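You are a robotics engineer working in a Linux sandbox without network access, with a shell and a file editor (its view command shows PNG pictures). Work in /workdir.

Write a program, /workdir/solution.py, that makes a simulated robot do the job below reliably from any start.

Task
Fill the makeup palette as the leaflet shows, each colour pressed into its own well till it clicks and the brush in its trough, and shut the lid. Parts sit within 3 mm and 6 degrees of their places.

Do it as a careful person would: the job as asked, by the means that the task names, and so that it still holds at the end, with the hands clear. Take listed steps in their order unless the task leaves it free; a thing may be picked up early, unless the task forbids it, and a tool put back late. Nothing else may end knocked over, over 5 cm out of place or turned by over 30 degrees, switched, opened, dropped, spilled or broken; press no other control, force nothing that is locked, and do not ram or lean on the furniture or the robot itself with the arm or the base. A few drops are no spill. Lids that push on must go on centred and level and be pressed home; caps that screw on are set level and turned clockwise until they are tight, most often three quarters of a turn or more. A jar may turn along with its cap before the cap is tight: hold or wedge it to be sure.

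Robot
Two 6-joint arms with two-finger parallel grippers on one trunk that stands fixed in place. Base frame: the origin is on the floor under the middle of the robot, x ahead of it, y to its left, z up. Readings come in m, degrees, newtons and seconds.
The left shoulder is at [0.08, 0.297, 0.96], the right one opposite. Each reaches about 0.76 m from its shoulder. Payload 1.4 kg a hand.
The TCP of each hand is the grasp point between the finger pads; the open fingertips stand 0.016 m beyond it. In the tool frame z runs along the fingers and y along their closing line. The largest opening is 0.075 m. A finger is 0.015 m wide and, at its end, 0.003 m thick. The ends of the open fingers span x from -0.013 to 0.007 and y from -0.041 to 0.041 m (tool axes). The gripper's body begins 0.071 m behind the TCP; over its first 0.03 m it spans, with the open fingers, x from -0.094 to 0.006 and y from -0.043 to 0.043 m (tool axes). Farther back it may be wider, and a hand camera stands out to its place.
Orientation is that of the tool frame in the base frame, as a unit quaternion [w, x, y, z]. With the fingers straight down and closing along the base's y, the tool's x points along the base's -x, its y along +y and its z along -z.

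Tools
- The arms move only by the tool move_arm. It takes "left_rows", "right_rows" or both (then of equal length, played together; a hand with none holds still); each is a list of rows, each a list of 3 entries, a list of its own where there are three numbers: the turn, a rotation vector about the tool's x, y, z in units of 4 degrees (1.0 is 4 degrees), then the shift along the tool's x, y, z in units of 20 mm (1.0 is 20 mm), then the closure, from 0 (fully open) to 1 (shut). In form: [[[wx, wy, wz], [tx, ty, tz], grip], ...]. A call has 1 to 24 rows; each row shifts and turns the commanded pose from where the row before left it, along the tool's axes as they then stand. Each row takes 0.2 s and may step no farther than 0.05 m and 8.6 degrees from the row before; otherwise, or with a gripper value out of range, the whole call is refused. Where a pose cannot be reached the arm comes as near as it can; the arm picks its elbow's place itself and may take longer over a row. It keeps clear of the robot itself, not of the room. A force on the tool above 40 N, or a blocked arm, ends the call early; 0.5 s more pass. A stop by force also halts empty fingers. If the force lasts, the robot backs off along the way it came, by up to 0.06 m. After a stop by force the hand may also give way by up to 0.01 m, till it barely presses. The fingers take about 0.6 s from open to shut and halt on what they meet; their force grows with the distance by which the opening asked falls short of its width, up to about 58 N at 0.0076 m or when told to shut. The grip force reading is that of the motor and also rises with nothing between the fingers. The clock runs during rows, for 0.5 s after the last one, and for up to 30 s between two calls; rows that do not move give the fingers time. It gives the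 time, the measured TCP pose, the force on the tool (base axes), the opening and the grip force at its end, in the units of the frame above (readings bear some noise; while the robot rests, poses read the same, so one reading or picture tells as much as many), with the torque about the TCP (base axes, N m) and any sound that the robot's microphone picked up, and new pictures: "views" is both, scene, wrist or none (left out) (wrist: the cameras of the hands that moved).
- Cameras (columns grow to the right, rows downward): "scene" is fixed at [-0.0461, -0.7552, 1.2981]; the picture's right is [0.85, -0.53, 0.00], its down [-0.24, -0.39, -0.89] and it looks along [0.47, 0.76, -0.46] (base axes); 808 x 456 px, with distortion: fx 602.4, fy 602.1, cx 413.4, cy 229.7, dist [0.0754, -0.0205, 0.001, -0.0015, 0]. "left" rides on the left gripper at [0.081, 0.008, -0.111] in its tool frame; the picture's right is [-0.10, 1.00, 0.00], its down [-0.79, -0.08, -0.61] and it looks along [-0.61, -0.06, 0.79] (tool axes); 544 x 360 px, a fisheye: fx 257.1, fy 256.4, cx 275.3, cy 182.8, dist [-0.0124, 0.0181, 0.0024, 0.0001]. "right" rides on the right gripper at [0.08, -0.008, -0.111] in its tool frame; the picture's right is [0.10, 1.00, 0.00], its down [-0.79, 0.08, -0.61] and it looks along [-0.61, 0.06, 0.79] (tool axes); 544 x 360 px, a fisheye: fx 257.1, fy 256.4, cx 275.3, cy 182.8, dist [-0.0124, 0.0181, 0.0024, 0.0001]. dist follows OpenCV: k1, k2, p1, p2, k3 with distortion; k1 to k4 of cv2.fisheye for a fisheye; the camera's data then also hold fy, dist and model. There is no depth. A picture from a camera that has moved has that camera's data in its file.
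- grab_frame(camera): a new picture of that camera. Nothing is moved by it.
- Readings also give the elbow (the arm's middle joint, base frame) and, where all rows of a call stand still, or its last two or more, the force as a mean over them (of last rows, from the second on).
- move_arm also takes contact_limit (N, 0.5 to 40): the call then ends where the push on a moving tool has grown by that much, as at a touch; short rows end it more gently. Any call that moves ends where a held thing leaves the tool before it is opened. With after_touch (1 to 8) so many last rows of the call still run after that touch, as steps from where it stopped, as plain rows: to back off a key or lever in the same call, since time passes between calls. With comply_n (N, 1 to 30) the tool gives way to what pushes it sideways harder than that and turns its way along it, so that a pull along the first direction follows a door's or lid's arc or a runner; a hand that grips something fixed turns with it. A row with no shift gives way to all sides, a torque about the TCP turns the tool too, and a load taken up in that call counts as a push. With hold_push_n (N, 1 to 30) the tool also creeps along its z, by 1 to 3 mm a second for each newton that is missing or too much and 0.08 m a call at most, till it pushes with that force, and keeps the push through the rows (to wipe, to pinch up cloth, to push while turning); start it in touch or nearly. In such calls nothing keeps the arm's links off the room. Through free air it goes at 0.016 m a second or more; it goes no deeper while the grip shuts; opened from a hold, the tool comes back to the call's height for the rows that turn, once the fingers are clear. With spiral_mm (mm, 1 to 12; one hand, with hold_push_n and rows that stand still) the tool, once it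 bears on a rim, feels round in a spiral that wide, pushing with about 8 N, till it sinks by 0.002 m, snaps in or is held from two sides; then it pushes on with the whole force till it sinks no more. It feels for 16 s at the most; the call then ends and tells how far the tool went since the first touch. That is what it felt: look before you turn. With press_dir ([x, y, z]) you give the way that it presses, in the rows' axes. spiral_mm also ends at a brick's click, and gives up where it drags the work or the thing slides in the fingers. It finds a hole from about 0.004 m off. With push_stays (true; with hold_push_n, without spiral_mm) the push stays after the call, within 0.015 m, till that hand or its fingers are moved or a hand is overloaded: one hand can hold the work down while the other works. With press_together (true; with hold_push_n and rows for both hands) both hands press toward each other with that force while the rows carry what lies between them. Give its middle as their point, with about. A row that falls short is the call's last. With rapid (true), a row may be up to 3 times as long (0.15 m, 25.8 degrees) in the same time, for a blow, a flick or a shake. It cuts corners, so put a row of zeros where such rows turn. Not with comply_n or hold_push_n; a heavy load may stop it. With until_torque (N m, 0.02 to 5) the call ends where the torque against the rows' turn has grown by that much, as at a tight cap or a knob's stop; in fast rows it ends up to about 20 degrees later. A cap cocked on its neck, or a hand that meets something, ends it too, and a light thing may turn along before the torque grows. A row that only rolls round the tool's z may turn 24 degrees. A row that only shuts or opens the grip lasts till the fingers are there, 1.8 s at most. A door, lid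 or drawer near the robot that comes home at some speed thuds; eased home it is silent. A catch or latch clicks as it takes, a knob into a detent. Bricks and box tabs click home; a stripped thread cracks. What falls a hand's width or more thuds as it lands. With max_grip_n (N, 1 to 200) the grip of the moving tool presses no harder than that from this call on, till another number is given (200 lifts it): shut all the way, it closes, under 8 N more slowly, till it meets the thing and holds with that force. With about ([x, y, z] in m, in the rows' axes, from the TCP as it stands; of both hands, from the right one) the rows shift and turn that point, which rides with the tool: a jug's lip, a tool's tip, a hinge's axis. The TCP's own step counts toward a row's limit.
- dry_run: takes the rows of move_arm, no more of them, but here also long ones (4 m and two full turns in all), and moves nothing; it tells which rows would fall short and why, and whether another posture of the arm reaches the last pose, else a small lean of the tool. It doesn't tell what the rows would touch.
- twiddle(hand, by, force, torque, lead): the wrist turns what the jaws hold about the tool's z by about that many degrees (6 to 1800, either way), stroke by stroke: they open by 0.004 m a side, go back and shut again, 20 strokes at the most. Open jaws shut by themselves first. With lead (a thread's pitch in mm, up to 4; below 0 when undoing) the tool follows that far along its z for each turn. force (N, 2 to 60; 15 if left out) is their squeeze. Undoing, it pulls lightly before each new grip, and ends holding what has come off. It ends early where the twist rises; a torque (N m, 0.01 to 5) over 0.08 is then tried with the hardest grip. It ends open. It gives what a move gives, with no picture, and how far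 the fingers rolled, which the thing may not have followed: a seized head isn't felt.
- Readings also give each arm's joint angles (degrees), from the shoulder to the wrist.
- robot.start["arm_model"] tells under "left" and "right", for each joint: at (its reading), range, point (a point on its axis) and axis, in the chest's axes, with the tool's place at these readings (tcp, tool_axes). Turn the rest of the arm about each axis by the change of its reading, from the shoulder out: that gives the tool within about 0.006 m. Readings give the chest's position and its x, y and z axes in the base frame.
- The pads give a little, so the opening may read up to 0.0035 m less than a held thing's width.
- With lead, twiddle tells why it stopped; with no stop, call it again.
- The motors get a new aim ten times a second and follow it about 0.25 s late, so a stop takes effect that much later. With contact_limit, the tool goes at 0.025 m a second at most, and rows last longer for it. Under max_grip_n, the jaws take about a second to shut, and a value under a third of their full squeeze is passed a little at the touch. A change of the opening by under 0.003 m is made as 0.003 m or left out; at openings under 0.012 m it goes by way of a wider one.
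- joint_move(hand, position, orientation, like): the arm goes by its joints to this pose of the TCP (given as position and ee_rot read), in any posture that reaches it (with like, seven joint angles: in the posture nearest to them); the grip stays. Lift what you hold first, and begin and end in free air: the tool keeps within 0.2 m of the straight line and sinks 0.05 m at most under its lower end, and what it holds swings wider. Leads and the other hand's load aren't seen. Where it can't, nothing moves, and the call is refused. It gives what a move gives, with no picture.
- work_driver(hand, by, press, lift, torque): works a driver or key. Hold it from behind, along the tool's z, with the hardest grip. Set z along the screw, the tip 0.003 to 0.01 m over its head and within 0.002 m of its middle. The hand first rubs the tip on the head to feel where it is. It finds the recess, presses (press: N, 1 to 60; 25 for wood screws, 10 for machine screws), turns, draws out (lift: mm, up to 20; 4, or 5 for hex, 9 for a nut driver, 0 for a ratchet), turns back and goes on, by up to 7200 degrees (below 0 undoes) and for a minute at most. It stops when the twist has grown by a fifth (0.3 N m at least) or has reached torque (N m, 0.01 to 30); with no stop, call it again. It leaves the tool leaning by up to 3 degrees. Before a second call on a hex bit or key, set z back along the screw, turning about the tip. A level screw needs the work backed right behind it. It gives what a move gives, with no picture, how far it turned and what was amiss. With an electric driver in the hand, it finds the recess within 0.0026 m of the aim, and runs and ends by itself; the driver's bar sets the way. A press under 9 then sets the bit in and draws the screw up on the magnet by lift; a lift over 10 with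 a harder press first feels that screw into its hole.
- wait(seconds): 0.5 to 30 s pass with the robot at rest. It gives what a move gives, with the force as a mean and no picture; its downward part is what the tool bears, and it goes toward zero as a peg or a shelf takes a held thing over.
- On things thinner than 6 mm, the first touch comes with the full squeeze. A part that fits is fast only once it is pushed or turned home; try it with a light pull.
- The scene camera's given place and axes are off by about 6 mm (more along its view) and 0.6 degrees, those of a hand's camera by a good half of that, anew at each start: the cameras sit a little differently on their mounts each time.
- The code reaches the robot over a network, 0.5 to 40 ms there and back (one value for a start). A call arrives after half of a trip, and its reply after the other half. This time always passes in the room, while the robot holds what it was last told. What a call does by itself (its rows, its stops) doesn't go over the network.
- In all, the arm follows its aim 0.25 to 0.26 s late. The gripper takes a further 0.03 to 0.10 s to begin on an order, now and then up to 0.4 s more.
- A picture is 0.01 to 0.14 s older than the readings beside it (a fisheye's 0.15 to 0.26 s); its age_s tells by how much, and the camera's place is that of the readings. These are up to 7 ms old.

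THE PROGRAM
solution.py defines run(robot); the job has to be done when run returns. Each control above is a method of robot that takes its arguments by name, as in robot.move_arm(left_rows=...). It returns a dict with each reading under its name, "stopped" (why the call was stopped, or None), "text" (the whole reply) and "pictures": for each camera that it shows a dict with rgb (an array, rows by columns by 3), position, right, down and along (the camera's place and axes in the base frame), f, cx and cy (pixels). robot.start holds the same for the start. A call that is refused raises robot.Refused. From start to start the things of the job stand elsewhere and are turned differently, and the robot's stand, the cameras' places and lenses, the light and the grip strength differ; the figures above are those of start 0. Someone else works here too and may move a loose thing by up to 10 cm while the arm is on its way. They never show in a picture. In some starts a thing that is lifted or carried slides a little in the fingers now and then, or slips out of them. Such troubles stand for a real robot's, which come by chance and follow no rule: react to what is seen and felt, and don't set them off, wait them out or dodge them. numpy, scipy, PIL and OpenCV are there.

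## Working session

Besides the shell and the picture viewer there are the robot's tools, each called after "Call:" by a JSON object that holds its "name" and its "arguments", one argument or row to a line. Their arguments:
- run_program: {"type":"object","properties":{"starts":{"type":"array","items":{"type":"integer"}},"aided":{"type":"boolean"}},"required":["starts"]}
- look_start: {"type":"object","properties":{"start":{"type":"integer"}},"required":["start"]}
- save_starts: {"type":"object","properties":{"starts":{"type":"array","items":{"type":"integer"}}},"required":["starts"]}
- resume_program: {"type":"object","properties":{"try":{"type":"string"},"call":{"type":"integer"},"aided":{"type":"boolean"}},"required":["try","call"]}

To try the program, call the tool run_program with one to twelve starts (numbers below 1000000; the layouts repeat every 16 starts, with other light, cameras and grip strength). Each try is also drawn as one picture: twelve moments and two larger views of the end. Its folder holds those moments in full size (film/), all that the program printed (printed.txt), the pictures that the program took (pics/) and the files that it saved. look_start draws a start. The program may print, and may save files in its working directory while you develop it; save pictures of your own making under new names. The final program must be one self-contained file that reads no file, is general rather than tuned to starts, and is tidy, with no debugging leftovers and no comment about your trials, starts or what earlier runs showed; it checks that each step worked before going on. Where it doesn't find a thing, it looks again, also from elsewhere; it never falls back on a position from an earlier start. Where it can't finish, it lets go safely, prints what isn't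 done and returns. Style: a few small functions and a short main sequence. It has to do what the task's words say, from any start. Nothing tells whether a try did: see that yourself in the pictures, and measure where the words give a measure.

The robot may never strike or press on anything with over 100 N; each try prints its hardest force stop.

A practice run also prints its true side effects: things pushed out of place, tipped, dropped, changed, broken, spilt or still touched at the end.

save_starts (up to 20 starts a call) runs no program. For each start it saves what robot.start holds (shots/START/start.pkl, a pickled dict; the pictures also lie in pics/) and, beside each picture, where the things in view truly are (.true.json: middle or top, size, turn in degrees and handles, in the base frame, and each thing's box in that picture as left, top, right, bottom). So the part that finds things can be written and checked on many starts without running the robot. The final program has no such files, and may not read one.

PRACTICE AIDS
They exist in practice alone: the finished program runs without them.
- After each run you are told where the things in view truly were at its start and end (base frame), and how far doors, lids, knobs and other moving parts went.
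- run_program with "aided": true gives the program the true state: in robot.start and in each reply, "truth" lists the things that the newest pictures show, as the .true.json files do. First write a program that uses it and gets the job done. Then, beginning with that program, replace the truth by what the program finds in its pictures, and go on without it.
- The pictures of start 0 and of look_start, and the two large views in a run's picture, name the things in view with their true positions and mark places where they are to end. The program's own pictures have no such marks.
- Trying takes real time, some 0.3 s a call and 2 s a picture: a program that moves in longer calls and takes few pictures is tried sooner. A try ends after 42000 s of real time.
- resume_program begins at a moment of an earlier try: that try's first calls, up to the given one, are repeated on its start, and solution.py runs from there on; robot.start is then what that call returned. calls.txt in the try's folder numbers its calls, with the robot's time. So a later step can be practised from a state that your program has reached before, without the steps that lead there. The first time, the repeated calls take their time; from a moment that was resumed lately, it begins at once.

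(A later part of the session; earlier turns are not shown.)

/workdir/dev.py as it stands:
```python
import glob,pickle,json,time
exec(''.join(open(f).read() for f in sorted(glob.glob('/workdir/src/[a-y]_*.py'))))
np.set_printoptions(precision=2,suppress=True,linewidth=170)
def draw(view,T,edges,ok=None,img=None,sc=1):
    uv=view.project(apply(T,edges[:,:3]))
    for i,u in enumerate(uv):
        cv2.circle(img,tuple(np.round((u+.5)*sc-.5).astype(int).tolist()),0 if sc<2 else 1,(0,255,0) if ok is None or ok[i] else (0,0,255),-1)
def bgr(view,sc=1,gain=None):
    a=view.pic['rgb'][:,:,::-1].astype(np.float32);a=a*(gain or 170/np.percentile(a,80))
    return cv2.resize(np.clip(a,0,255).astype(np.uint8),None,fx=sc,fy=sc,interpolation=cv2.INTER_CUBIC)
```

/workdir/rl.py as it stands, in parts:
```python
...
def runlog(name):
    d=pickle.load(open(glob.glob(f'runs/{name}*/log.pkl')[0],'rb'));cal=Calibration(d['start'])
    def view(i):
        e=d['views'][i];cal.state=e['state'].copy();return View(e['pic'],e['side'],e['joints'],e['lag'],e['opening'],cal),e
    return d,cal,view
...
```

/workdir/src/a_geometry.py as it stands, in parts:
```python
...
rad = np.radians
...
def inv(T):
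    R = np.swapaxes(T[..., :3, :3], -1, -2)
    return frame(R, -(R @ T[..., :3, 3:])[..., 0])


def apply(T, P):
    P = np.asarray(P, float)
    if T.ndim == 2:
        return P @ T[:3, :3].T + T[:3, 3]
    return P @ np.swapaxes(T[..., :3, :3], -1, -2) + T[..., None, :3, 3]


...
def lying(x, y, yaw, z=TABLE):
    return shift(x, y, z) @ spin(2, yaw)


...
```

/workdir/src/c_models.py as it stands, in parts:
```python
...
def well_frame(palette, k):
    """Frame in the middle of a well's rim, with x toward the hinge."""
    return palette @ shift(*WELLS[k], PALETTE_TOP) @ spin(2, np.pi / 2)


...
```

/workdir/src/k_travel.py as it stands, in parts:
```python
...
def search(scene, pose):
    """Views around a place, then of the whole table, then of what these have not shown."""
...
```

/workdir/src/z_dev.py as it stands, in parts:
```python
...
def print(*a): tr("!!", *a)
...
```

```bash
cd /workdir; cat src/e_arm.py; cat src/c_models.py; cat src/d_calibration.py
```

```text
# ---------------------------------------------------------------- moving an arm

FRICTION = rad([0.28, 0.78, 0.5, 0.45, 0.47, 0.39])
STIFFNESS = np.array([80, 80, 80, 18, 15, 10])
TIP = np.array([0.003, 0, 0.016])
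UP = np.array([0.0, 0, 1])
MAX_OPENING = 0.075


def give(side, q, force):
    """How far each joint has to be told to go beyond q for the fingertips to push with this force."""
    *joints, tool = links(side, q)
    return sweeps(joints, (tool @ frame(p=TIP))[..., :3, 3]) @ force / STIFFNESS


class Trouble(Exception):
    """A step did not go as it should."""


class Arm:
    def __init__(self, robot, side, calibration):
        self.robot, self.side, self.calibration = robot, side, calibration
        self.reply, self.closure, self.heard = robot.start, 0.0, ""
        self.command, self.adrift = read_pose(robot.start, side), False
        self.load, self.held, self.outlook = None, None, None

    @property
    def joints(self):
        return inverse(self.side, read_pose(self.reply, self.side))

    @property
    def lag(self):
        return np.tanh((inverse(self.side, self.command) - self.joints) / 0.002)

    @property
    def pose(self):
        return self.calibration.tool(self.side, self.joints, self.lag)

    @property
    def opening(self):
        return self.reply[self.side + "_opening"]

    @property
    def support(self):
        return self.reply[self.side + "_contact_force"][2]

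    @property
    def fingertips(self):
        return np.array([[x, s * self.opening / 2, TIP[2]] for x in (-0.001, 0.007) for s in (1, -1)])

    def play(self, joint_path, step=0.04, rest=0, **options):
        """Command the joint angles of the path one after the other, in rows of at most step metres."""
        rows = []
        for q in joint_path:
            goal = forward(self.side, q.clip(JOINT_LOW + 0.01, JOINT_HIGH - 0.01))
            d = between(self.command, goal)
            count = int(max(np.linalg.norm(d[:3]) / step, np.linalg.norm(d[3:]) / rad(8))) + 1
            for left in range(count, 0, -1):
                d = between(self.command, goal) / left
                rows.append([(d[3:] / rad(4)).tolist(), (d[:3] / 0.02).tolist(), self.closure])
                self.command = nudge(self.command, d)
        rows += [[[0, 0, 0], [0, 0, 0], self.closure]] * rest
        for first in range(0, len(rows), 24):
            self.reply = self.robot.move_arm(**{self.side + "_rows": rows[first:first + 24]}, **options)
            self.heard += self.reply.get("heard", "")
            cut = self.reply["stopped"] or next((key for key in self.reply if "out of reach" in key), None)
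            if cut:
                self.command, self.adrift = read_pose(self.reply, self.side), True
                raise Trouble(cut)

    def follow(self, poses, forces=(0, 0, 0), **options):
        """Go through the poses, each joint led by its friction and by its give under the forces at the fingertips."""
        path, before = [], self.joints
        for T, force in zip(poses, np.broadcast_to(forces, (len(poses), 3))):
            q = self.calibration.joints(self.side, T)
            path.append(q + give(self.side, q, force) + FRICTION * np.tanh((q - before) / rad(0.15)))
            before = q
        self.play(path, **options)

    def slide(self, goal, step=0.02, force=(0, 0, 0), **options):
        """Go straight to the goal, while the force builds up."""
        start = self.pose
        d = between(start, goal)
        count = int(max(np.linalg.norm(d[:3]) / step, np.linalg.norm(d[3:]) / rad(6))) + 1
        parts = np.arange(1, count + 1) / count
        self.follow([nudge(start, f * d) for f in parts], np.outer(parts, force), **options)

    def lift(self, height):
        self.slide(shift(z=height) @ self.pose, 0.01)

    def settle(self, goal, slack, tries):
        """Go to the goal, aiming past it after falling short and short of it after overshooting; gives the miss."""
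        lead, miss = np.zeros(3), goal[:3, 3] - self.pose[:3, 3]
        for _ in range(tries):
            self.slide(frame(p=lead) @ goal, 0.008)
            before, miss = miss, goal[:3, 3] - self.pose[:3, 3]
            if (np.abs(miss) < slack).all():
                break
            lead = np.where(before * miss > 0, lead.clip(*np.sort([0 * miss, 9 * miss], 0)) + 0.4 * miss, -0.3 * miss)
        return miss

    def touch(self, goal, beyond=True):
        """Sink to the goal, or beyond it, till something bears the tool; gives how far below the goal it aimed."""
        self.slide(shift(z=0.008) @ goal, 0.008)
        free = min(self.support, 3.5)
        for below in np.arange(0.001, 0.035, 0.003):
            before = self.pose[2, 3]
            self.slide(shift(z=-below) @ goal, 0.004)
            borne, height = self.support > free + 1.6, self.pose[2, 3]
            if (borne and (before - height < 0.0012 or self.support > 7)) if beyond else (borne or height < goal[2, 3]):
                return below
        raise Trouble("felt nothing")

    def press(self, sound, most=29):
        """Push down harder and harder till the sound is heard or the fingers slip, and ease off."""
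        here = self.pose
        for force in range(8, 41, 4):
            self.follow([here] * 2, np.outer([2 - force, -force], UP))
            slipped = np.linalg.norm(apply(self.pose, TIP) - apply(here, TIP)) > 0.017
            if sound in self.heard or self.support > most or slipped:
                break
        self.follow([here] * 3, np.outer([-force / 2, -force / 5, 0], UP))
        return sound in self.heard

    def feel(self, points, height):
        return self.calibration.feel(self.side, self.joints, self.lag, points, height)

    def grip(self, opening, **options):
        self.closure = float(np.clip(1 - opening / MAX_OPENING, 0, 1))
        self.play([], rest=1, **options)

    def release(self):
        """Open just enough and draw the fingers up; spread wide in the wells, they would take the palette along."""
        self.grip(self.opening + 0.012)
        self.lift(0.025)

    def find_command(self):
        """After a stop, set the commanded pose anew; the hand has to be in free air."""
        if self.adrift:
            self.command, self.adrift = read_pose(self.reply, self.side), False
            x, y, z, w = Rotation.from_matrix(self.command[:3, :3]).as_quat()
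            self.reply = self.robot.joint_move(hand=self.side, position=self.command[:3, 3].tolist(),
                                               orientation=[w, x, y, z])

    def look(self):
        self.play([], rest=1, views="wrist")
        view = View(self.reply["pictures"][self.side], self.side, self.joints, self.lag, self.opening, self.calibration)
        if self.closure == 0:
            self.outlook = view
        return view


# ---------------------------------------------------------------- shapes of the things
# Each thing's frame lies in the middle of its underside. The palette's x runs toward the trough, its y toward the hinge.

PALETTE_HALF, PALETTE_TOP, WELL_FLOOR = (0.12, 0.072), 0.012, 0.006
HINGE, LID_LENGTH, LID_THICKNESS, LID_OPEN = (0.075, 0.012), 0.15, 0.02, rad(118)
WELLS = [(-0.092 + 0.046 * column, y) for y in (0.044, 0.0, -0.0447) for column in range(4)] + [(0.094, -0.001)]
HALF = {"square": (0.014, 0.014), "round": (0.015, 0.015), "brush": (0.055, 0.0065)}
HEIGHT, PAN_RIM, HANDLE = 0.013, 0.012, 0.077
SHAPES = ["square"] * 8 + ["round"] * 4 + ["brush"]
LEAFLET_HALF, LEAFLET_SLOPE = (0.21, 0.15), rad(60.5)
LEAFLET_FOOT = np.array([[x, -LEAFLET_HALF[1], 0] for x in (-LEAFLET_HALF[0], LEAFLET_HALF[0])])


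def standing(x, y, yaw):
    """Frame in the middle of a leaflet's face, from the place of its lower edge."""
    return lying(x, y, yaw) @ spin(0, LEAFLET_SLOPE) @ shift(y=LEAFLET_HALF[1])


def well_frame(palette, k):
    """Frame in the middle of a well's rim, with x toward the hinge."""
    return palette @ shift(*WELLS[k], PALETTE_TOP) @ spin(2, np.pi / 2)


def box_corners(hx, hy, low, high):
    return np.array(list(itertools.product((-hx, hx), (-hy, hy), (low, high))))


def corners(shape):
    if shape == "round":
        return np.vstack([circle(HALF[shape][0], z, 12)[:, :3] for z in (0, HEIGHT)])
    return box_corners(*HALF[shape], 0, HEIGHT)


def well_rim(k):
    rim = {"square": rectangle(0.01464, 0.01464, PALETTE_TOP, 6, 6), "round": circle(0.0163, PALETTE_TOP, 24),
           "brush": rectangle(0.0074, 0.0568, PALETTE_TOP, 2, 20)}[SHAPES[k]]
    rim[:, :2] += WELLS[k]
    return rim


RIMS = [well_rim(k) for k in range(len(WELLS))]
BRISTLES = np.vstack([edge((0.036, s * 0.0053, 0.0065), (0.05, s * 0.0048, 0.0065), (0, s, 0), 4) for s in (1, -1)] +
                     [edge((0.0555, -0.001, 0.0065), (0.0555, 0.001, 0.0065), (1, 0, 0), 2)])


def seat(k):
    """Pose, on the palette, of the thing in well k."""
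    return well_frame(np.eye(4), k) @ shift(z=WELL_FLOOR - PALETTE_TOP)


def palette_edges(eye, empty, inner):
    """The outline but for its hinge side; with inner also the empty wells' rims and the far edges of the pans."""
    outline = rectangle(0.1192, 0.0715, PALETTE_TOP, 46, 28, 0.003)
    outline[facing(outline, eye), 2] = 0
    parts, full = [outline[outline[:, 7] < 0.5]] + [RIMS[k] for k in empty if inner], np.setdiff1d(range(12), empty)
    for k in full[:12 * inner]:
        top = rectangle(0.0138, 0.0138, 0, 4, 4) if SHAPES[k] == "square" else circle(0.0148, 0, 16)
        top[:, :3] += (*WELLS[k], WELL_FLOOR + PAN_RIM)
        parts.append(top[~facing(top, eye)] * np.repeat([1, 1, -1], 3))
    edges = np.vstack(parts)
    pans = [(seat(k) @ shift(z=HEIGHT / 2), np.array([0.0135, 0.0135, 0.0055])) for k in full]
    return edges[~blocked(eye, edges[:, :3] - eye, pans, 0.97)]


def thing_edges(shape, eye):
    """A thing's silhouette, and the edges between its top and the sides in view."""
    (hx, hy), middle = np.subtract(HALF[shape], 0.0002), np.zeros(9)
    height = HEIGHT if shape == "brush" else PAN_RIM
    if shape == "brush":
        hx, middle[0] = HANDLE / 2, HANDLE / 2 - hx
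    counts, eye = (16, 3) if shape == "brush" else (8, 8), eye - middle[:3]
    top, foot = (circle(hx, z, 32) if shape == "round" else rectangle(hx, hy, z, *counts) for z in (height, 0))
    parts = [top, foot[facing(foot, eye)]]
    for sx, sy in itertools.product((-1, 1), repeat=2):
        if shape != "round" and (sx * eye[0] > hx) != (sy * eye[1] > hy):
            parts.append(edge((sx * hx, sy * hy, 0.003), (sx * hx, sy * hy, height - 0.002), (sx, sy, 0), 2))
    return np.vstack([part + middle for part in parts] + [BRISTLES] * (shape == "brush"))


def finger_edges(opening):
    """The fingers' outline as their own camera sees it, in the tool frame."""
    w = opening / 2
    return np.vstack([part for s in (1, -1) for part in (
        edge((0.007, s * (w + 0.002), 0.013), (0.007, s * (w + 0.0055), -0.006), (0, s, 0), 12),
        edge((0.007, s * (w + 0.0117), -0.025), (0.007, s * (w + 0.0221), -0.05), (0, s, 0), 12),
        edge((-0.0097, s * w, 0.012), (-0.0317, s * w, -0.02), (0, -s, 0), 14),
        edge((0.007, s * (w + 0.0005), 0.013), (0.007, s * (w + 0.002), 0.013), (0, 0, 1), 2))])


# ---------------------------------------------------------------- self-calibration

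class Calibration:
    """Kalman filter for what each arm's readings leave out, and for the palette's place.

    Per arm: joint offsets, sag per lever arm, gear play, tool offset and the camera's seat on its mount."""

    ARM_SPREAD = np.r_[rad([0.8, 2, 2.5, 2.5, 2, 3]), [1e-4, 0.02, 0.02, 0.05, 0.05, 1e-4], rad([0.1] * 6),
                       [0.002] * 3, [0.003] * 3, rad([0.4] * 3)]
    PLAY = rad([0.2, 0, 0, 0, 0.12, 0.1])

    def __init__(self, start):
        n = len(self.ARM_SPREAD)
        self.part = {"left": np.arange(n), "right": np.arange(n, 2 * n)}
        self.state = np.zeros(2 * n + 3)
        self.doubt = np.diag(np.r_[self.ARM_SPREAD, self.ARM_SPREAD, 1, 1, 1] ** 2)
        self.seat = {s: inv(read_pose(start, s)) @ camera_pose(start["pictures"][s]) for s in SIDES}

    def joint_errors(self, side, q, lag, state):
        x = state[self.part[side]]
        *joints, tool = links(side, q)
        lever = sweeps(joints, (tool @ shift(-0.044, 0, -0.1))[..., :3, 3])[..., 2]
        return x[:6] - x[6:12] * lever + (x[12:18] - self.PLAY) * lag

    def tool(self, side, q, lag, state=None):
        """True tool pose at the read joint angles; lag tells, from -1 to 1, which way each joint is driven."""
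        state = self.state if state is None else state
        return forward(side, q + self.joint_errors(side, q, lag, state)) @ frame(p=state[self.part[side]][18:21])

    def joints(self, side, T):
        """Joint readings at which the tool truly has the pose T."""
        q = inverse(side, T @ frame(p=-self.state[self.part[side]][18:21]))
        return q - self.joint_errors(side, q, 0, self.state)

    def mount(self, side, state=None):
        return nudge(self.seat[side], (self.state if state is None else state)[self.part[side]][21:])

    def palette(self, state=None):
        return lying(*(self.state if state is None else state)[-3:])

    def palette_moved(self, pose, spread):
        self.state[-3:] = pose[0, 3], pose[1, 3], heading(pose)
        self.doubt[-3:, -3:] += np.diag([spread, spread, 10 * spread]) ** 2

    def absorb(self, side, miss_at, noise):
        """Take in a measurement, unless it is far off; miss_at(state) tells how a state differs from it."""
        state, J = self.state.copy(), np.zeros((len(noise), len(self.state)))
        for _ in range(2):
            miss = miss_at(state)
            for i in [*self.part[side], -3, -2, -1]:
                other = state.copy()
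                other[i] += 1e-5
                J[:, i] = (miss_at(other) - miss) / 1e-5
            spread = J @ self.doubt @ J.T + noise
            gain, miss = self.doubt @ J.T @ np.linalg.inv(spread), miss + J @ (self.state - state)
            state = self.state - gain @ miss
        self.surprise = miss @ np.linalg.solve(spread, miss)
        if self.surprise < 40:
            self.state, self.doubt = state, self.doubt - gain @ J @ self.doubt
        return self.surprise < 40

    def absorb_fit(self, fit, predict, floor):
        """predict(state) gives the fitted thing's pose in the camera's frame."""
        noise = 0.25 * np.linalg.inv(fit.information + np.eye(6)) + np.diag(floor) ** 2
        return self.absorb(fit.view.side, lambda x: between(fit.in_camera, predict(x)), noise)

    def see_fingers(self, fit):
        return self.absorb_fit(fit, lambda x: inv(self.mount(fit.view.side, x)), [0.0007] * 3 + [0.01] * 3)

    def see_palette(self, fit):
        def predict(x):
            view = fit.view
            return inv(self.tool(view.side, view.joints, view.lag, x) @ self.mount(view.side, x)) @ self.palette(x)
        floor = 0.0005 + 0.003 * np.linalg.norm(fit.in_camera[:3, 3])
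        return self.absorb_fit(fit, predict, [floor] * 3 + [0.008, 0.008, 0.004])

    def feel(self, side, q, lag, points, height):
        """The lowest of these points of the tool rests on a face of known height."""
        def miss(x):
            return apply(self.tool(side, q, lag, x), points)[:, 2].min(keepdims=True) - height
        return self.absorb(side, miss, np.array([[0.001 ** 2]]))
```

```bash
cd /workdir; ls runs | tail -30; grep -nE 'set_in|ease_in|feel|snap|!!|fill|touch' runs/028_start69/trace.txt | sed -n 1,220p | cut -c1-150
```

```text
023_start38
023_start40
023_start53
023_start55
024_start32
024_start34
024_start36
025_start48
025_start50
025_start52
026_start54
026_start57
026_start58
026_start59
026_start60
026_start61
026_start62
026_start63
027_start59
027_start60
027_start64
027_start65
027_start66
027_start68
028_start65
028_start69
028_start74
028_start76
028_start77
028_start81
34:  65.8  34  touch -> 7.00 err [-1.5  1.  -2.9] F 5.60
35:  65.8  34  feel -> True 1.03
44:  77.0  44  touch -> 4.00 err [ 3.1 -0.5 -0.7] F 5.30
45:  77.0  44  feel -> True 0.31
53:  90.8  55  touch -> 4.00 err [-2.3 -0.6 -0.4] F 4.70
54:  90.8  55  feel -> True 0.05
63: 101.3  65  touch -> 4.00 err [-1.9 -1.   0.8] F 5.30
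65: 106.1  69 fill 0 1.49 right 39.00
73: 121.9  77   touch -> 4.00 err [2.3 0.8 7.6] F 5.50
74: 121.9  77   feel -> True 4.01
79: 127.2  82  set_in 0
84: 137.9  88   touch -> 7.00 err [ 2.4 -0.2 -1. ] F 3.30
85: 138.8  89   ease_in (-1, -1)
87: 143.1  93    touch -> 4.00 err [ 1.9  1.3 -0.4] F 1.40
88: 146.7  95   ease_in -> True [-3.2 -0.8 -4.5  0.9 -0.8 -0.5] F 3.80
92: 159.0 105  touch -> 4.00 err [ 2.2 -1.9  2.3] F 2.30
93: 162.8 109  ** None snap
103: 179.9 119  touch -> 4.00 err [1.4 1.4 0.4] F 3.70
104: 179.9 119  feel -> True 0.03
113: 191.4 129  touch -> 4.00 err [-1.  -1.9 -1. ] F 5.30
114: 191.4 129  feel -> True 0.81
115: 195.8 133 fill 1 1.47 right 39.00
123: 211.5 141   touch -> 4.00 err [ 3.8 -1.   2.5] F 2.30
124: 211.5 141   feel -> True 2.57
129: 219.6 149  set_in 1
134: 231.5 156   touch -> 10.00 err [ 1.4  1.9 -0.7] F 4.00
135: 232.5 157   ease_in (-1, -1)
137: 236.4 161    touch -> 1.00 err [-1.1 -2.4 -1.4] F 3.10
138: 240.1 163   ease_in -> True [-3.5 -1.2 -4.3  0.6 -0.5 -0.4] F 2.50
142: 252.3 173  touch -> 4.00 err [ 4.7 -2.1  2.1] F 3.50
143: 256.3 177  ** None snap
153: 274.9 187  touch -> 4.00 err [-0.3 -3.6  1.6] F 3.00
154: 274.9 187  feel -> True 0.61
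163: 290.3 200  touch -> 4.00 err [ 1.   1.8 -0.2] F 6.40
164: 290.3 200  feel -> True 0.02
165: 294.6 204 fill 2 1.61 right 39.00
173: 311.0 213   touch -> 7.00 err [ 3.2 -0.4  0. ] F 3.50
174: 311.0 213   feel -> True 0.00
179: 317.5 219  set_in 2
184: 331.7 227   touch -> 10.00 err [ 3.7 -0.6 -1.6] F 3.10
185: 332.6 228   ease_in (1, 1)
187: 338.8 234    touch -> 7.00 err [ 2.  -2.6 -1.9] F 2.50
188: 342.5 236   ease_in -> True [-3.7 -2.7 -4.2 -0.6  0.4 -0.3] F 3.40
192: 354.6 246  touch -> 4.00 err [ 2.2 -1.9  2.3] F 1.90
193: 357.4 249  ** None snap
201: 398.1 263  touch -> 16.00 err [ 8.5 -0.3 -2.4] F 5.30
205: 408.1 269 fill 3 1.09 right 33.00
211: 417.8 273 !! Trouble: the thing has moved
212: 417.8 273 fill 3 0.89 right 33.00
219: 432.9 282   touch -> 10.00 err [4.4 0.3 1.2] F 5.70
220: 432.9 282   feel -> True 0.80
225: 438.2 287  set_in 3
230: 452.9 296   touch -> 13.00 err [ 3.   1.7 -3.8] F 5.30
231: 453.8 297   ease_in (-1, -1)
233: 461.0 304    touch -> 10.00 err [ 2.5 -1.4  1. ] F 5.30
234: 464.7 306   ease_in -> False [ 5.6 -1.4  2.3  0.4 -1.6 -0.1] F 6.50
239: 475.4 316   touch -> 13.00 err [ 4.   1.8 -3.1] F 3.30
240: 476.3 317   ease_in (-1, -1)
242: 482.5 323    touch -> 7.00 err [0.2 1.3 0.1] F 4.60
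243: 487.1 326   ease_in -> False [ 3.3 -0.9  1.   0.2 -1.1  0. ] F 8.20
248: 499.2 337   touch -> 16.00 err [ 3.   4.3 -3.7] F 7.40
249: 500.2 338   ease_in (-1, -1)
251: 504.1 342    touch -> 1.00 err [-1.7  1.8  0.6] F 2.40
252: 508.8 345   ease_in -> False [-3.1 -1.1 -1.2  0.3  0.1 -0.2] F 8.40
257: 520.6 356   touch -> 16.00 err [ 4.1  2.3 -4. ] F 4.50
258: 521.5 357   ease_in (-1, -1)
260: 525.2 361    touch -> 1.00 err [-0.6  1.6  1.6] F 2.10
261: 530.0 364   ease_in -> False [-2.9 -0.9 -0.7  0.3  0.3 -0.2] F 7.10
262: 531.8 366 !! Trouble: the thing doesn't go into its well
267: 545.8 374  touch -> 4.00 err [3.8 0.1 1.4] F 4.40
268: 545.8 374  feel -> True 1.28
269: 548.9 377 fill 3 0.89 right 33.00
276: 559.7 386   touch -> 10.00 err [-0.9  0.7  0.3] F 7.50
277: 559.7 386   feel -> True 0.05
282: 565.1 391  set_in 3
287: 577.7 399   touch -> 13.00 err [ 4.9 -0.8 -4.5] F 4.40
288: 578.8 400   ease_in (-1, -1)
290: 582.7 404    touch -> 1.00 err [-0.5  1.8 -1.1] F 2.80
291: 587.3 407   ease_in -> False [-0.4 -1.5 -2.4  0.  -0.2 -0.2] F 6.90
296: 596.2 416   touch -> 10.00 err [ 1.1  2.8 -4.2] F 3.70
297: 597.1 417   ease_in (-1, -1)
299: 601.2 421    touch -> 1.00 err [-1.1  1.3 -0.8] F 2.90
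300: 605.8 424   ease_in -> False [-0.3 -2.4 -2.3 -0.  -0.2 -0.3] F 6.30
305: 615.6 434   touch -> 13.00 err [ 3.9  3.1 -3.3] F 4.40
306: 616.6 435   ease_in (-1, -1)
308: 620.6 439    touch -> 1.00 err [-0.   2.2 -0.1] F 1.80
309: 625.2 442   ease_in -> True [-0.7 -1.4 -2.5  0.5  0.  -0.2] F 6.70
313: 639.7 455  touch -> 10.00 err [2.8 0.6 1.5] F 5.20
314: 644.7 460  ** None snap
324: 663.0 470  touch -> 4.00 err [ 0.6 -4.1  0.5] F 3.70
325: 663.0 470  feel -> True 0.06
334: 675.8 481  touch -> 7.00 err [-0.3 -1.3  0.2] F 6.80
335: 675.8 481  feel -> True 0.01
336: 680.1 485 fill 4 0.23 right 26.00
344: 697.0 494   touch -> 7.00 err [2.2 0.7 0.8] F 4.40
345: 697.0 494   feel -> True 0.49
350: 702.2 499  set_in 4
355: 711.6 504   touch -> 4.00 err [-0.5  1.1 -1.1] F 4.70
356: 712.6 505   ease_in (-1, 1)
358: 715.8 508    touch -> 1.00 err [-1.4 -1.8 -1.3] F 1.30
359: 719.5 510   ease_in -> True [-2.6  1.7 -3.8 -0.4  0.4 -0.1] F 1.60
363: 731.0 519  touch -> 4.00 err [ 2.7 -2.   1.7] F 4.10
364: 734.9 523  ** None snap
374: 752.3 533  touch -> 4.00 err [ 0.7 -2.9  0.6] F 2.80
375: 752.3 533  feel -> True 0.19
384: 766.0 543  touch -> 4.00 err [1.5 0.3 1.8] F 5.70
385: 766.0 543  feel -> True 2.39
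386: 768.9 546 fill 5 0.20 right 26.00
394: 785.6 555   touch -> 7.00 err [-0.7  1.2  0.8] F 4.50
395: 785.6 555   feel -> True 0.55
400: 790.8 560  set_in 5
405: 802.4 566   touch -> 4.00 err [-0.6  1.5 -0.5] F 4.20
406: 803.3 567   ease_in (-1, 1)
408: 807.4 571    touch -> 1.00 err [-0.3 -2.2 -1. ] F 2.30
409: 811.0 573   ease_in -> True [-3.6  1.7 -4.1 -0.4  0.4  0.3] F 2.20
413: 823.5 583  touch -> 7.00 err [ 2.7 -1.   1.6] F 5.10
414: 827.3 587  ** None snap
424: 844.5 597  touch -> 4.00 err [-0.3 -2.   0.1] F 5.40
425: 844.5 597  feel -> True 0.01
434: 857.8 608  touch -> 7.00 err [ 0.9  0.9 -0.4] F 6.00
435: 857.8 608  feel -> True 0.24
436: 862.1 612 fill 6 0.52 right 33.00
444: 878.9 621   touch -> 7.00 err [0.2 3.6 1.1] F 3.50
445: 878.9 621   feel -> True 0.95
450: 885.0 627  set_in 6
455: 902.2 638   touch -> 19.00 err [ 4.1  2.1 -6.2] F 5.90
456: 903.2 639   ease_in (-1, -1)
458: 906.5 642    touch -> 1.00 err [-1.3 -2.9  2.5] F 5.70
459: 911.1 645   ease_in -> False [-3.2 -0.3 -0.5  0.5  0.3 -0.1] F 8.70
464: 922.4 656   touch -> 16.00 err [ 4.9  0.9 -5.6] F 3.70
465: 923.5 657   ease_in (-1, 1)
467: 928.4 662    touch -> 4.00 err [ 0.1 -1.4  1.9] F 4.80
468: 932.1 664   ease_in -> False [ 3.7  0.3  4.1 -0.3 -1.   0.1] F 6.00
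473: 942.3 674   touch -> 13.00 err [ 3.8  0.5 -4.6] F 3.70
474: 943.2 675   ease_in (1, 1)
476: 946.2 678    touch -> 1.00 err [ 0.8 -3.   3.8] F 3.40
477: 950.8 681   ease_in -> False [-4.3 -1.9 -1.1 -0.   0.7 -0.2] F 10.10
482: 962.5 692   touch -> 16.00 err [ 3.8  0.9 -4.3] F 5.30
483: 963.5 693   ease_in (-1, 1)
485: 967.4 697    touch -> 1.00 err [ 0.6 -2.8  2.2] F 3.70
486: 972.0 700   ease_in -> False [-4.3 -0.8 -0.4  0.1  0.9  0.1] F 7.80
487: 973.9 702 !! Trouble: the thing doesn't go into its well
492: 987.8 711  touch -> 10.00 err [3.5 2.9 1.1] F 4.10
493: 987.8 711  feel -> True 0.60
494: 990.6 714 fill 6 0.21 right 26.00
501:1000.8 723   touch -> 7.00 err [ 2.7 -1.7  1.1] F 4.70
502:1000.8 723   feel -> True 1.06
507:1007.8 730  set_in 6
512:1019.2 737   touch -> 7.00 err [ 1.4 -0.4 -0.9] F 4.00
513:1020.1 738   ease_in (-1, 1)
515:1024.2 742    touch -> 1.00 err [-0.1 -3.2 -1.3] F 2.40
516:1027.9 744   ease_in -> True [-1.8  1.7 -4.7 -0.4  0.4  0.4] F 1.80
520:1038.4 753  touch -> 4.00 err [-0.1 -1.3  1.4] F 4.10
521:1042.1 757  ** None snap
531:1060.0 767  touch -> 4.00 err [-1.3  1.6  0.2] F 3.40
532:1060.0 767  feel -> True 0.00
541:1072.9 778  touch -> 4.00 err [-2.3 -0.2 -0.9] F 4.30
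542:1072.9 778  feel -> True 0.73
543:1077.1 782 fill 7 0.64 right 33.00
551:1093.1 791   touch -> 4.00 err [ 2.9 -1.8  1.1] F 3.60
552:1093.1 791   feel -> True 0.82
557:1098.6 796  set_in 7
562:1110.2 803   touch -> 7.00 err [ 1.4  0.6 -1.3] F 2.90
563:1111.2 804   ease_in (-1, -1)
565:1115.3 808    touch -> 1.00 err [ 1.7 -2.   2.2] F 1.70
566:1119.0 810   ease_in -> True [-2.9 -0.9 -4.6  0.7  0.  -0.1] F 1.90
570:1133.6 822  touch -> 7.00 err [ 0.9 -2.6  1.6] F 5.40
571:1136.4 825  ** None snap
581:1164.1 834  touch -> 4.00 err [-0.1 -3.6  0.3] F 6.40
582:1164.1 834  feel -> True 0.04
591:1182.5 845  touch -> 7.00 err [ 2.9 -1.7  0.2] F 3.10
592:1182.5 845  feel -> True 0.04
600:1200.8 856  touch -> 4.00 err [-0.3 -2.  -0.4] F 5.40
601:1200.8 856  feel -> True 0.22
610:1219.4 869  touch -> 13.00 err [ 5.4  1.4 -0.2] F 4.60
611:1219.4 869  feel -> True 0.10
617:1238.2 881  touch -> 7.00 err [ 0.4 -1.5  1.3] F 5.10
621:1247.8 887 fill 8 1.37 right 39.00
628:1259.0 894   touch -> 4.00 err [-1.6  0.4 -0.2] F 4.70
629:1259.0 894   feel -> True 0.07
634:1264.3 899  set_in 8
639:1273.4 904   touch -> 4.00 err [ 1.7 -0.8  0.8] F 2.80
640:1274.3 905   ease_in (1, 1)
642:1278.3 909    touch -> 1.00 err [ 0.2 -3.5 -1. ] F 2.50
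643:1281.9 911   ease_in -> True [-0.1 -0.3 -4.  -0.6  0.1  0.1] F 1.70
647:1293.6 920  touch -> 4.00 err [ 0.9 -2.8  2.5] F 4.90
648:1296.4 923  ** None snap
650:1298.9 925 fill 9 0.25 right 26.00
657:1311.5 934   touch -> 7.00 err [ 2.9 -1.2  1.5] F 3.70
658:1311.5 934   feel -> True 2.00
662:1319.6 943 !! Trouble: the fingers are at the wrong height
663:1321.0 944 fill 9 0.28 right 26.00
670:1331.1 952   touch -> 7.00 err [ 1.6 -0.4  1.5] F 3.00
671:1331.1 952   feel -> True 1.80
676:1336.3 957  set_in 9
681:1343.7 962   touch -> 4.00 err [ 0.2 -0.8 -0.4] F 4.80
682:1344.6 963   ease_in (-1, 1)
684:1348.7 967    touch -> 1.00 err [-0.2 -3.5 -0.5] F 1.90
685:1352.4 969   ease_in -> True [-2.6 -1.6 -4.  -0.3 -0.2  0.1] F 1.40
689:1364.0 979  touch -> 4.00 err [ 0.5 -2.6  2. ] F 3.00
690:1368.0 983  ** None snap
692:1370.7 985 fill 10 0.00 right 12.00
699:1382.1 993   touch -> 7.00 err [-2.5 -1.9 -0. ] F 5.30
700:1382.1 993   feel -> True 0.00
705:1388.3 999  set_in 10
710:1395.3 1004   touch -> 4.00 err [ 0.3 -2.2 -0.1] F 3.40
711:1396.2 1005   ease_in (-1, 1)
713:1400.2 1009    touch -> 1.00 err [ 0.3 -3.3 -0.1] F 1.30
714:1404.0 1011   ease_in -> True [-3.7 -0.6 -4.6 -0.   0.3 -0.1] F 1.10
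718:1415.0 1021  touch -> 7.00 err [ 2.7 -2.1  1.5] F 4.60
719:1417.9 1024  ** None snap
729:1435.7 1034  touch -> 4.00 err [-0.4  1.8  0.1] F 7.20
730:1435.7 1034  feel -> True 0.00
739:1448.9 1045  touch -> 7.00 err [ 4.3 -2.8  0.8] F 7.80
740:1448.9 1045  feel -> True 0.23
741:1453.2 1049 fill 11 0.19 right 26.00
749:1471.1 1058   touch -> 7.00 err [ 1.1 -2.2  1.2] F 5.00
750:1471.1 1058   feel -> True 1.24
755:1478.3 1065  set_in 11
760:1487.8 1071   touch -> 7.00 err [ 0.4 -2.6 -1.6] F 5.10
```

```bash
cd /workdir; export OMP_NUM_THREADS=1 OPENBLAS_NUM_THREADS=1; cat > /tmp/a.py <<'E'
from rl import *
np.set_printoptions(precision=1,suppress=True,linewidth=200)
d,cal,view=runlog('028_start69')
print(d['log'][296]['o'].keys())
def show(a,b,k):
    for i in range(a,b):
        o=d['log'][i]['o'];T=o.get('truth',[])
        pal=[t for t in T if 'makeup' in t['name'] and 'yaw' in t]
        if not pal: print(i,'none',len(T));continue
        P=lying(*pal[0]['centre'][:2],rad(pal[0]['yaw']))
        W=well_frame(P,k)
        pans=[t for t in T if 'pan' in t['name'] and 'yaw' in t]
        tool=np.array(o['right_position'])
        t=min(pans,key=lambda t:np.linalg.norm(np.array(t['centre'])-tool))
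        print(i,(apply(inv(W),t['centre'])-[0,0,.0065])*1000,t['tilt'],'F',o['right_contact_force'],o['right_position'])
show(287,308,3)
E
PYTHONPATH=. python /tmp/a.py
```

```text
Traceback (most recent call last):
  File "/tmp/a.py", line 1, in <module>
    from rl import *
  File "/workdir/rl.py", line 1, in <module>
    from dev import *
  File "/workdir/dev.py", line 2, in <module>
    exec(''.join(open(f).read() for f in sorted(glob.glob('/workdir/src/[a-y]_*.py'))))
    ~~~~^^^^^^^^^^^^^^^^^^^^^^^^^^^^^^^^^^^^^^^^^^^^^^^^^^^^^^^^^^^^^^^^^^^^^^^^^^^^^^^
  File "<string>", line 4, in <module>
ModuleNotFoundError: No module named 'cv2'
```

```bash
cd /workdir; cat > /tmp/b.py <<'E'
import glob,re,numpy as np
np.set_printoptions(precision=1,suppress=True,linewidth=200)
for f in sorted(glob.glob('runs/02[3678]*/trace.txt')):
    rows=[];tilt=None;last=None
    for l in open(f):
        m=re.search(r' fill (\d+) \S+ (\w+) (\S+)',l)
        if m: k,side,tilt=int(m[1]),m[2],float(m[3])
        m=re.search(r'ease_in -> (\w+) \[(.*)\]',l)
        if m and m[1]=='True': rows.append((k,side[0],tilt,np.array(m[2].split(),float)))
    print(f[5:16],' '.join('%s%d:%+.0f,%+.0f'%(s,t,e[0],e[1]) for k,s,t,e in rows))
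E
python /tmp/b.py; grep -E 'check_load|check_palette' runs/028_start69/trace.txt | cut -c1-170 | sed -n 10,50p
```

```text
023_start33 l26:-4,+2 l26:-1,+2 l26:-1,+1 l26:-0,-3 l12:-2,+2 l12:-0,+2 r19:-2,+1 l26:-1,+0 r12:-3,+3 r-5:-2,+2 r12:-2,-1 r12:-3,-0 r12:-3,-1
023_start35 r19:-1,+2 r19:-2,+1 r19:+0,+1 r19:-1,+1 r26:-3,+1 r26:-1,+1 l33:-2,+1 l26:-2,-1 r26:-2,+3 r19:-2,+1 r12:-0,-0 r12:+0,-0 r5:-2,-2
023_start38 l26:-2,+2 l33:-2,+2 r26:+0,+1 r26:-2,-0 l19:-2,+3 l19:-3,+1 l26:-3,+2 r12:-2,+0 r12:-1,+2 r12:-1,+2 r12:-3,+2 r26:-2,+1 r19:-6,-1
023_start40 l33:-4,+0 l33:-1,+3 r26:-2,-0 r26:+0,+1 l19:-5,+2 l26:-3,+2 l33:-4,+0 r12:-2,+1 r12:-1,+2 r12:-1,+2 r12:-3,+2 r12:-3,+2 r26:-7,-1
023_start53 r39:-3,-0 r39:-2,-1 r39:-1,+0 r33:-4,-0 r26:-1,+0 r33:-4,+1 r26:-3,+2 r33:-3,-1 l12:+2,+0 r12:-1,+1 r19:-1,+1 r19:-3,+0 r33:-5,-0
023_start55 r39:-3,+1 r33:-0,+1 r33:+0,-1 r26:-0,+0 r33:-3,+2 r26:-4,+2 r19:-3,+2 r19:-3,+2 r12:-2,+1 r12:-2,+2 r12:-2,+2 r26:-3,+3 r19:-8,+2
026_start54 l26:-3,+2 l33:-1,+2 r26:-1,+1 r26:-1,+0 l19:-5,-0 l19:-2,+1 l26:-4,+0 r12:-2,+1 r12:-2,+2 r12:-2,+2 r12:-2,+2 r33:-1,+2 r12:-5,+1
026_start57 r12:-2,+1 r12:-2,+1 r26:+1,+2 r-15:+2,+2 r12:-2,+1 r26:+3,+2 r12:-1,+2 r19:-1,+1 r12:-1,-0 r12:-1,-0 r12:-2,-1 r12:-1,-2 r5:-0,-1
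026_start58 r12:-1,+0 r12:-1,+1 r19:-2,+2 l26:-0,-2 r12:-0,+0 l33:+0,+3 r12:-2,+1 l19:-2,-3 r12:+2,-2 r12:+1,-1 r-5:+1,+2 r12:-1,-1 r5:-2,-1
026_start59 r26:-1,+1 r26:-3,+0 r26:-1,+0 r26:-1,-0 r26:-2,+1 r26:-2,+0
026_start60 
026_start61 l39:-3,-5 l33:-0,-0 l26:-0,-1 l26:-0,+0 l33:-4,-0 l19:-1,-0 l19:+0,+1 l12:-1,+1 r26:+0,+3 l26:-2,-1 r12:-0,+4 l12:-2,-1 r5:-1,-0
026_start62 r33:-2,-1 r26:-2,-2 r26:+0,+0 r26:-0,-0 r26:-0,+2 r26:-2,+0 r12:-2,-1 r12:-2,-0 r19:-3,+1 r12:-3,+2 r12:-4,+1 r19:-6,+0 r5:-3,+0
026_start63 l33:-2,-0 r19:-2,+1 l26:-1,-0 l26:-1,+0 l26:-3,+2 r19:-6,+3 l19:+0,+0 l19:-2,+0 l12:-2,+1 l12:-1,+1 r12:-0,-0 r12:+2,-2 r12:+1,-1
027_start59 l26:-3,+1 r26:-3,+2 r26:-1,+1 r26:-0,+1 l19:-0,+2 r12:-1,+1 r12:-2,+0 r19:-2,-1 r12:-2,+0 r39:+3,+3 r12:-3,-1 r12:-2,+0 r12:-5,-2
027_start60 l39:-1,-3 r26:-1,-1 r26:-1,-0 r26:+0,+0 r26:-1,+2 l33:-2,-1 l33:-2,-1 r12:+0,+1 r19:-0,+0 r19:-1,+0 r12:-3,+1 l26:-1,-4 r19:-4,+0
027_start64 l26:-3,+2 l26:-3,+2 l26:-2,+0 l26:-4,+2 l12:-4,+2 l12:-3,+2 l12:-4,+1 l19:-6,+2 r12:-0,+2 l12:-2,+2 r12:-2,+2 r12:-3,+1 r12:-5,-0
027_start65 r26:-1,+0 r26:-2,+0 l26:+1,+4 l26:+1,-4 l19:+1,+1 l12:-3,+1 l19:-1,-1 l26:-0,+0
027_start66 l26:-2,+2 l26:-2,+1 l26:-2,+2 l33:-1,-0 l12:-2,+0 l12:-4,-1 l19:-3,-0 r19:-1,+0 r19:-2,+0 r26:-1,+2 r19:-1,+2 r12:-2,-0 l19:-2,-0 r12:-3,-0
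027_start68 l26:-3,+1 r26:-2,+1 l26:-2,+1 l19:-2,+2 l12:-3,+1 l12:-3,-0 l12:-4,+1 l12:-4,-1 r12:-3,+2 r12:-2,+2 r12:-2,+0 r12:-3,-0 r19:-3,-2
028_start65 l26:-3,+1 l26:-3,+1 l26:+1,+3 l26:+0,-2 l12:-2,+3 l12:-2,+2 l19:-3,+1 l26:-3,-0 r12:-4,+1 r-5:+2,-0 r12:-0,-1 r12:-2,-0 r12:-9,-0
028_start69 r39:-3,-1 r39:-4,-1 r39:-4,-3 r33:-1,-1 r26:-3,+2 r26:-4,+2 r26:-2,+2 r33:-3,-1 r39:-0,-0 r26:-3,-2 r12:-4,-1 r26:-4,+1 r39:-6,+0
028_start74 r12:-1,+1 r12:+0,-0 r19:-1,+1 l26:-0,-1 r12:-1,+3 l33:+2,+1 r-5:+1,+1 l19:-1,-1 r12:+2,-1 r12:+0,+0 r-5:+0,+1 r12:+1,-1 r5:-2,+1
028_start76 l26:-1,+2 l26:-2,+2
028_start77 l39:+3,-1 l33:+2,-2 l26:+1,-1 l26:+3,-2 l33:-1,-1 l19:-1,-0 l19:-0,+0 l12:-1,-1 r26:-0,+4 l19:-1,-1 r12:-2,+3 l12:-1,-2 r5:-2,-1
028_start81 r26:-2,+0 l26:-2,+1 l26:-2,+2 l26:-1,-4 l12:-3,+2 l12:-0,+1 l19:-1,+0 l26:-1,-0 r12:-2,+1 r5:-2,-1 r12:-2,+1 r12:-0,-2 r12:-1,-2
 325.6 222   check_palette -> True surprise 4.20 [ 6.2 -2.7  0.7]
 387.3 254  check_palette -> True surprise 0.87 [ 4.8 -2.8  0.5]
 408.1 269  check_palette -> True surprise 0.48 [12.2 -3.4  1.1]
 446.2 290   check_load -> True x,y,z [-2.2  0.   8.2] tilt 1.25 err vs palette [-8.4  1.  -0.3] true tilt 1
 446.2 290   check_palette -> True surprise 7.95 [ 8.  -2.2  1.1]
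 468.2 310   check_load -> True x,y,z [-3.9  0.   8.2] tilt 1.73 err vs palette [-2.8 -2.3 -0.2] true tilt 1
 468.2 310   check_palette -> True surprise 2.75 [ 7.2 -2.4  0.8]
 491.0 330   check_load -> True x,y,z [-4.3  0.   8.3] tilt 0.78 err vs palette [-1.5 -0.6  0.7] true tilt 0
 491.0 330   check_palette -> True surprise 0.68 [ 7.  -2.1  0.8]
 512.4 349   check_load -> True x,y,z [-4.8  0.   8.6] tilt 0.49 err vs palette [-1.6 -0.5  0.7] true tilt 0
 512.4 349   check_palette -> True surprise 0.23 [ 7.6 -1.2  0.8]
 542.1 371  check_load -> True x,y,z [-5.2  0.   8.7] tilt 0.21 err vs palette [0.3 0.4 1.4] true tilt 0
 571.0 393   check_load -> True x,y,z [-10.3   0.   10.8] tilt 2.62 err vs palette [ 1.9 -0.9 -3.1] true tilt 1
 571.0 393   check_palette -> True surprise 4.21 [ 8.1 -1.8  0.8]
 590.8 411   check_load -> True x,y,z [-10.6   0.   10.7] tilt 0.24 err vs palette [ 2.6 -3.5 -2. ] true tilt 2
 590.8 411   check_palette -> True surprise 4.54 [ 8.5 -0.7  1.6]
 609.4 428   check_load -> True x,y,z [-9.6 -0.   9.8] tilt 2.02 err vs palette [-0.1 -5.5 -1.1] true tilt 3
 609.4 428   check_palette -> True surprise 13.31 [ 9.3 -0.7  1.4]
 671.4 477  check_load -> True x,y,z [ 0.6  0.2 13. ] tilt 0.53 err vs palette [-1.1 -8.9  1.3] true tilt 1
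 708.2 501   check_load -> True x,y,z [-2.  -0.1 11.9] tilt 0.33 err vs palette [-2.3 -1.5 -0.5] true tilt 1
 708.2 501   check_palette -> True surprise 3.63 [ 9.9 -0.7  1.4]
 762.5 540  check_load -> True x,y,z [-1.1  0.1 12.4] tilt 0.95 err vs palette [-1.7 -6.1  2.8] true tilt 2
 798.9 563   check_load -> True x,y,z [-2.5 -0.2 10.4] tilt 1.01 err vs palette [-5.  -2.4  0.2] true tilt 1
 798.9 563   check_palette -> True surprise 11.39 [ 9.8 -2.5  0.8]
 853.3 604  check_load -> True x,y,z [ 2.3  0.2 13.4] tilt 1.34 err vs palette [ 0.4 -1.9  0.3] true tilt 1
 892.9 630   check_load -> True x,y,z [-3.1 -0.2 12. ] tilt 0.22 err vs palette [-3.7 -0.  -0.3] true tilt 0
 892.9 630   check_palette -> True surprise 5.30 [10.  -2.8  0.6]
 914.6 649   check_load -> True x,y,z [-3.  -0.1 11.9] tilt 0.51 err vs palette [-2.6 -2.4  0.3] true tilt 1
 914.6 649   check_palette -> True surprise 4.13 [ 9.1 -3.   1.3]
 935.6 668   check_load -> True x,y,z [-1.4 -0.3 10.8] tilt 1.21 err vs palette [-2.5 -0.6  2. ] true tilt 1
 935.6 668   check_palette -> True surprise 0.64 [ 8.9 -2.9  1.4]
 954.4 685   check_load -> True x,y,z [-0.7 -0.2 10.2] tilt 0.71 err vs palette [-4.4 -2.8  2.3] true tilt 2
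 954.4 685   check_palette -> True surprise 2.21 [ 8.3 -3.3  1.4]
 982.1 706  check_load -> True x,y,z [-2.4 -0.2 11.5] tilt 1.90 err vs palette [4.1 1.9 1.9] true tilt 2
1014.8 733   check_load -> True x,y,z [-1.1 -0.2 12. ] tilt 0.66 err vs palette [-1.6  0.  -0.3] true tilt 1
1014.8 733   check_palette -> True surprise 3.90 [ 7.9 -2.9  1.3]
1069.4 775  check_load -> True x,y,z [-4.6  0.2 10.8] tilt 0.05 err vs palette [ 2.9 -5.4  0.9] true tilt 0
1105.8 799   check_load -> True x,y,z [-0.7 -0.2 10.9] tilt 0.27 err vs palette [-2.3 -1.1 -1.2] true tilt 1
1105.8 799   check_palette -> True surprise 6.60 [ 7.7 -3.1  1.1]
1177.9 841  check_load -> True x,y,z [-4.5 -0.3 13.1] tilt 0.69 err vs palette [5.6 1.4 1.1] true tilt 1
1212.5 863  check_load -> True x,y,z [-5.5 -0.2 13.5] tilt 0.11 err vs palette [ 2.5 -1.3 -0.1] true tilt 0
```

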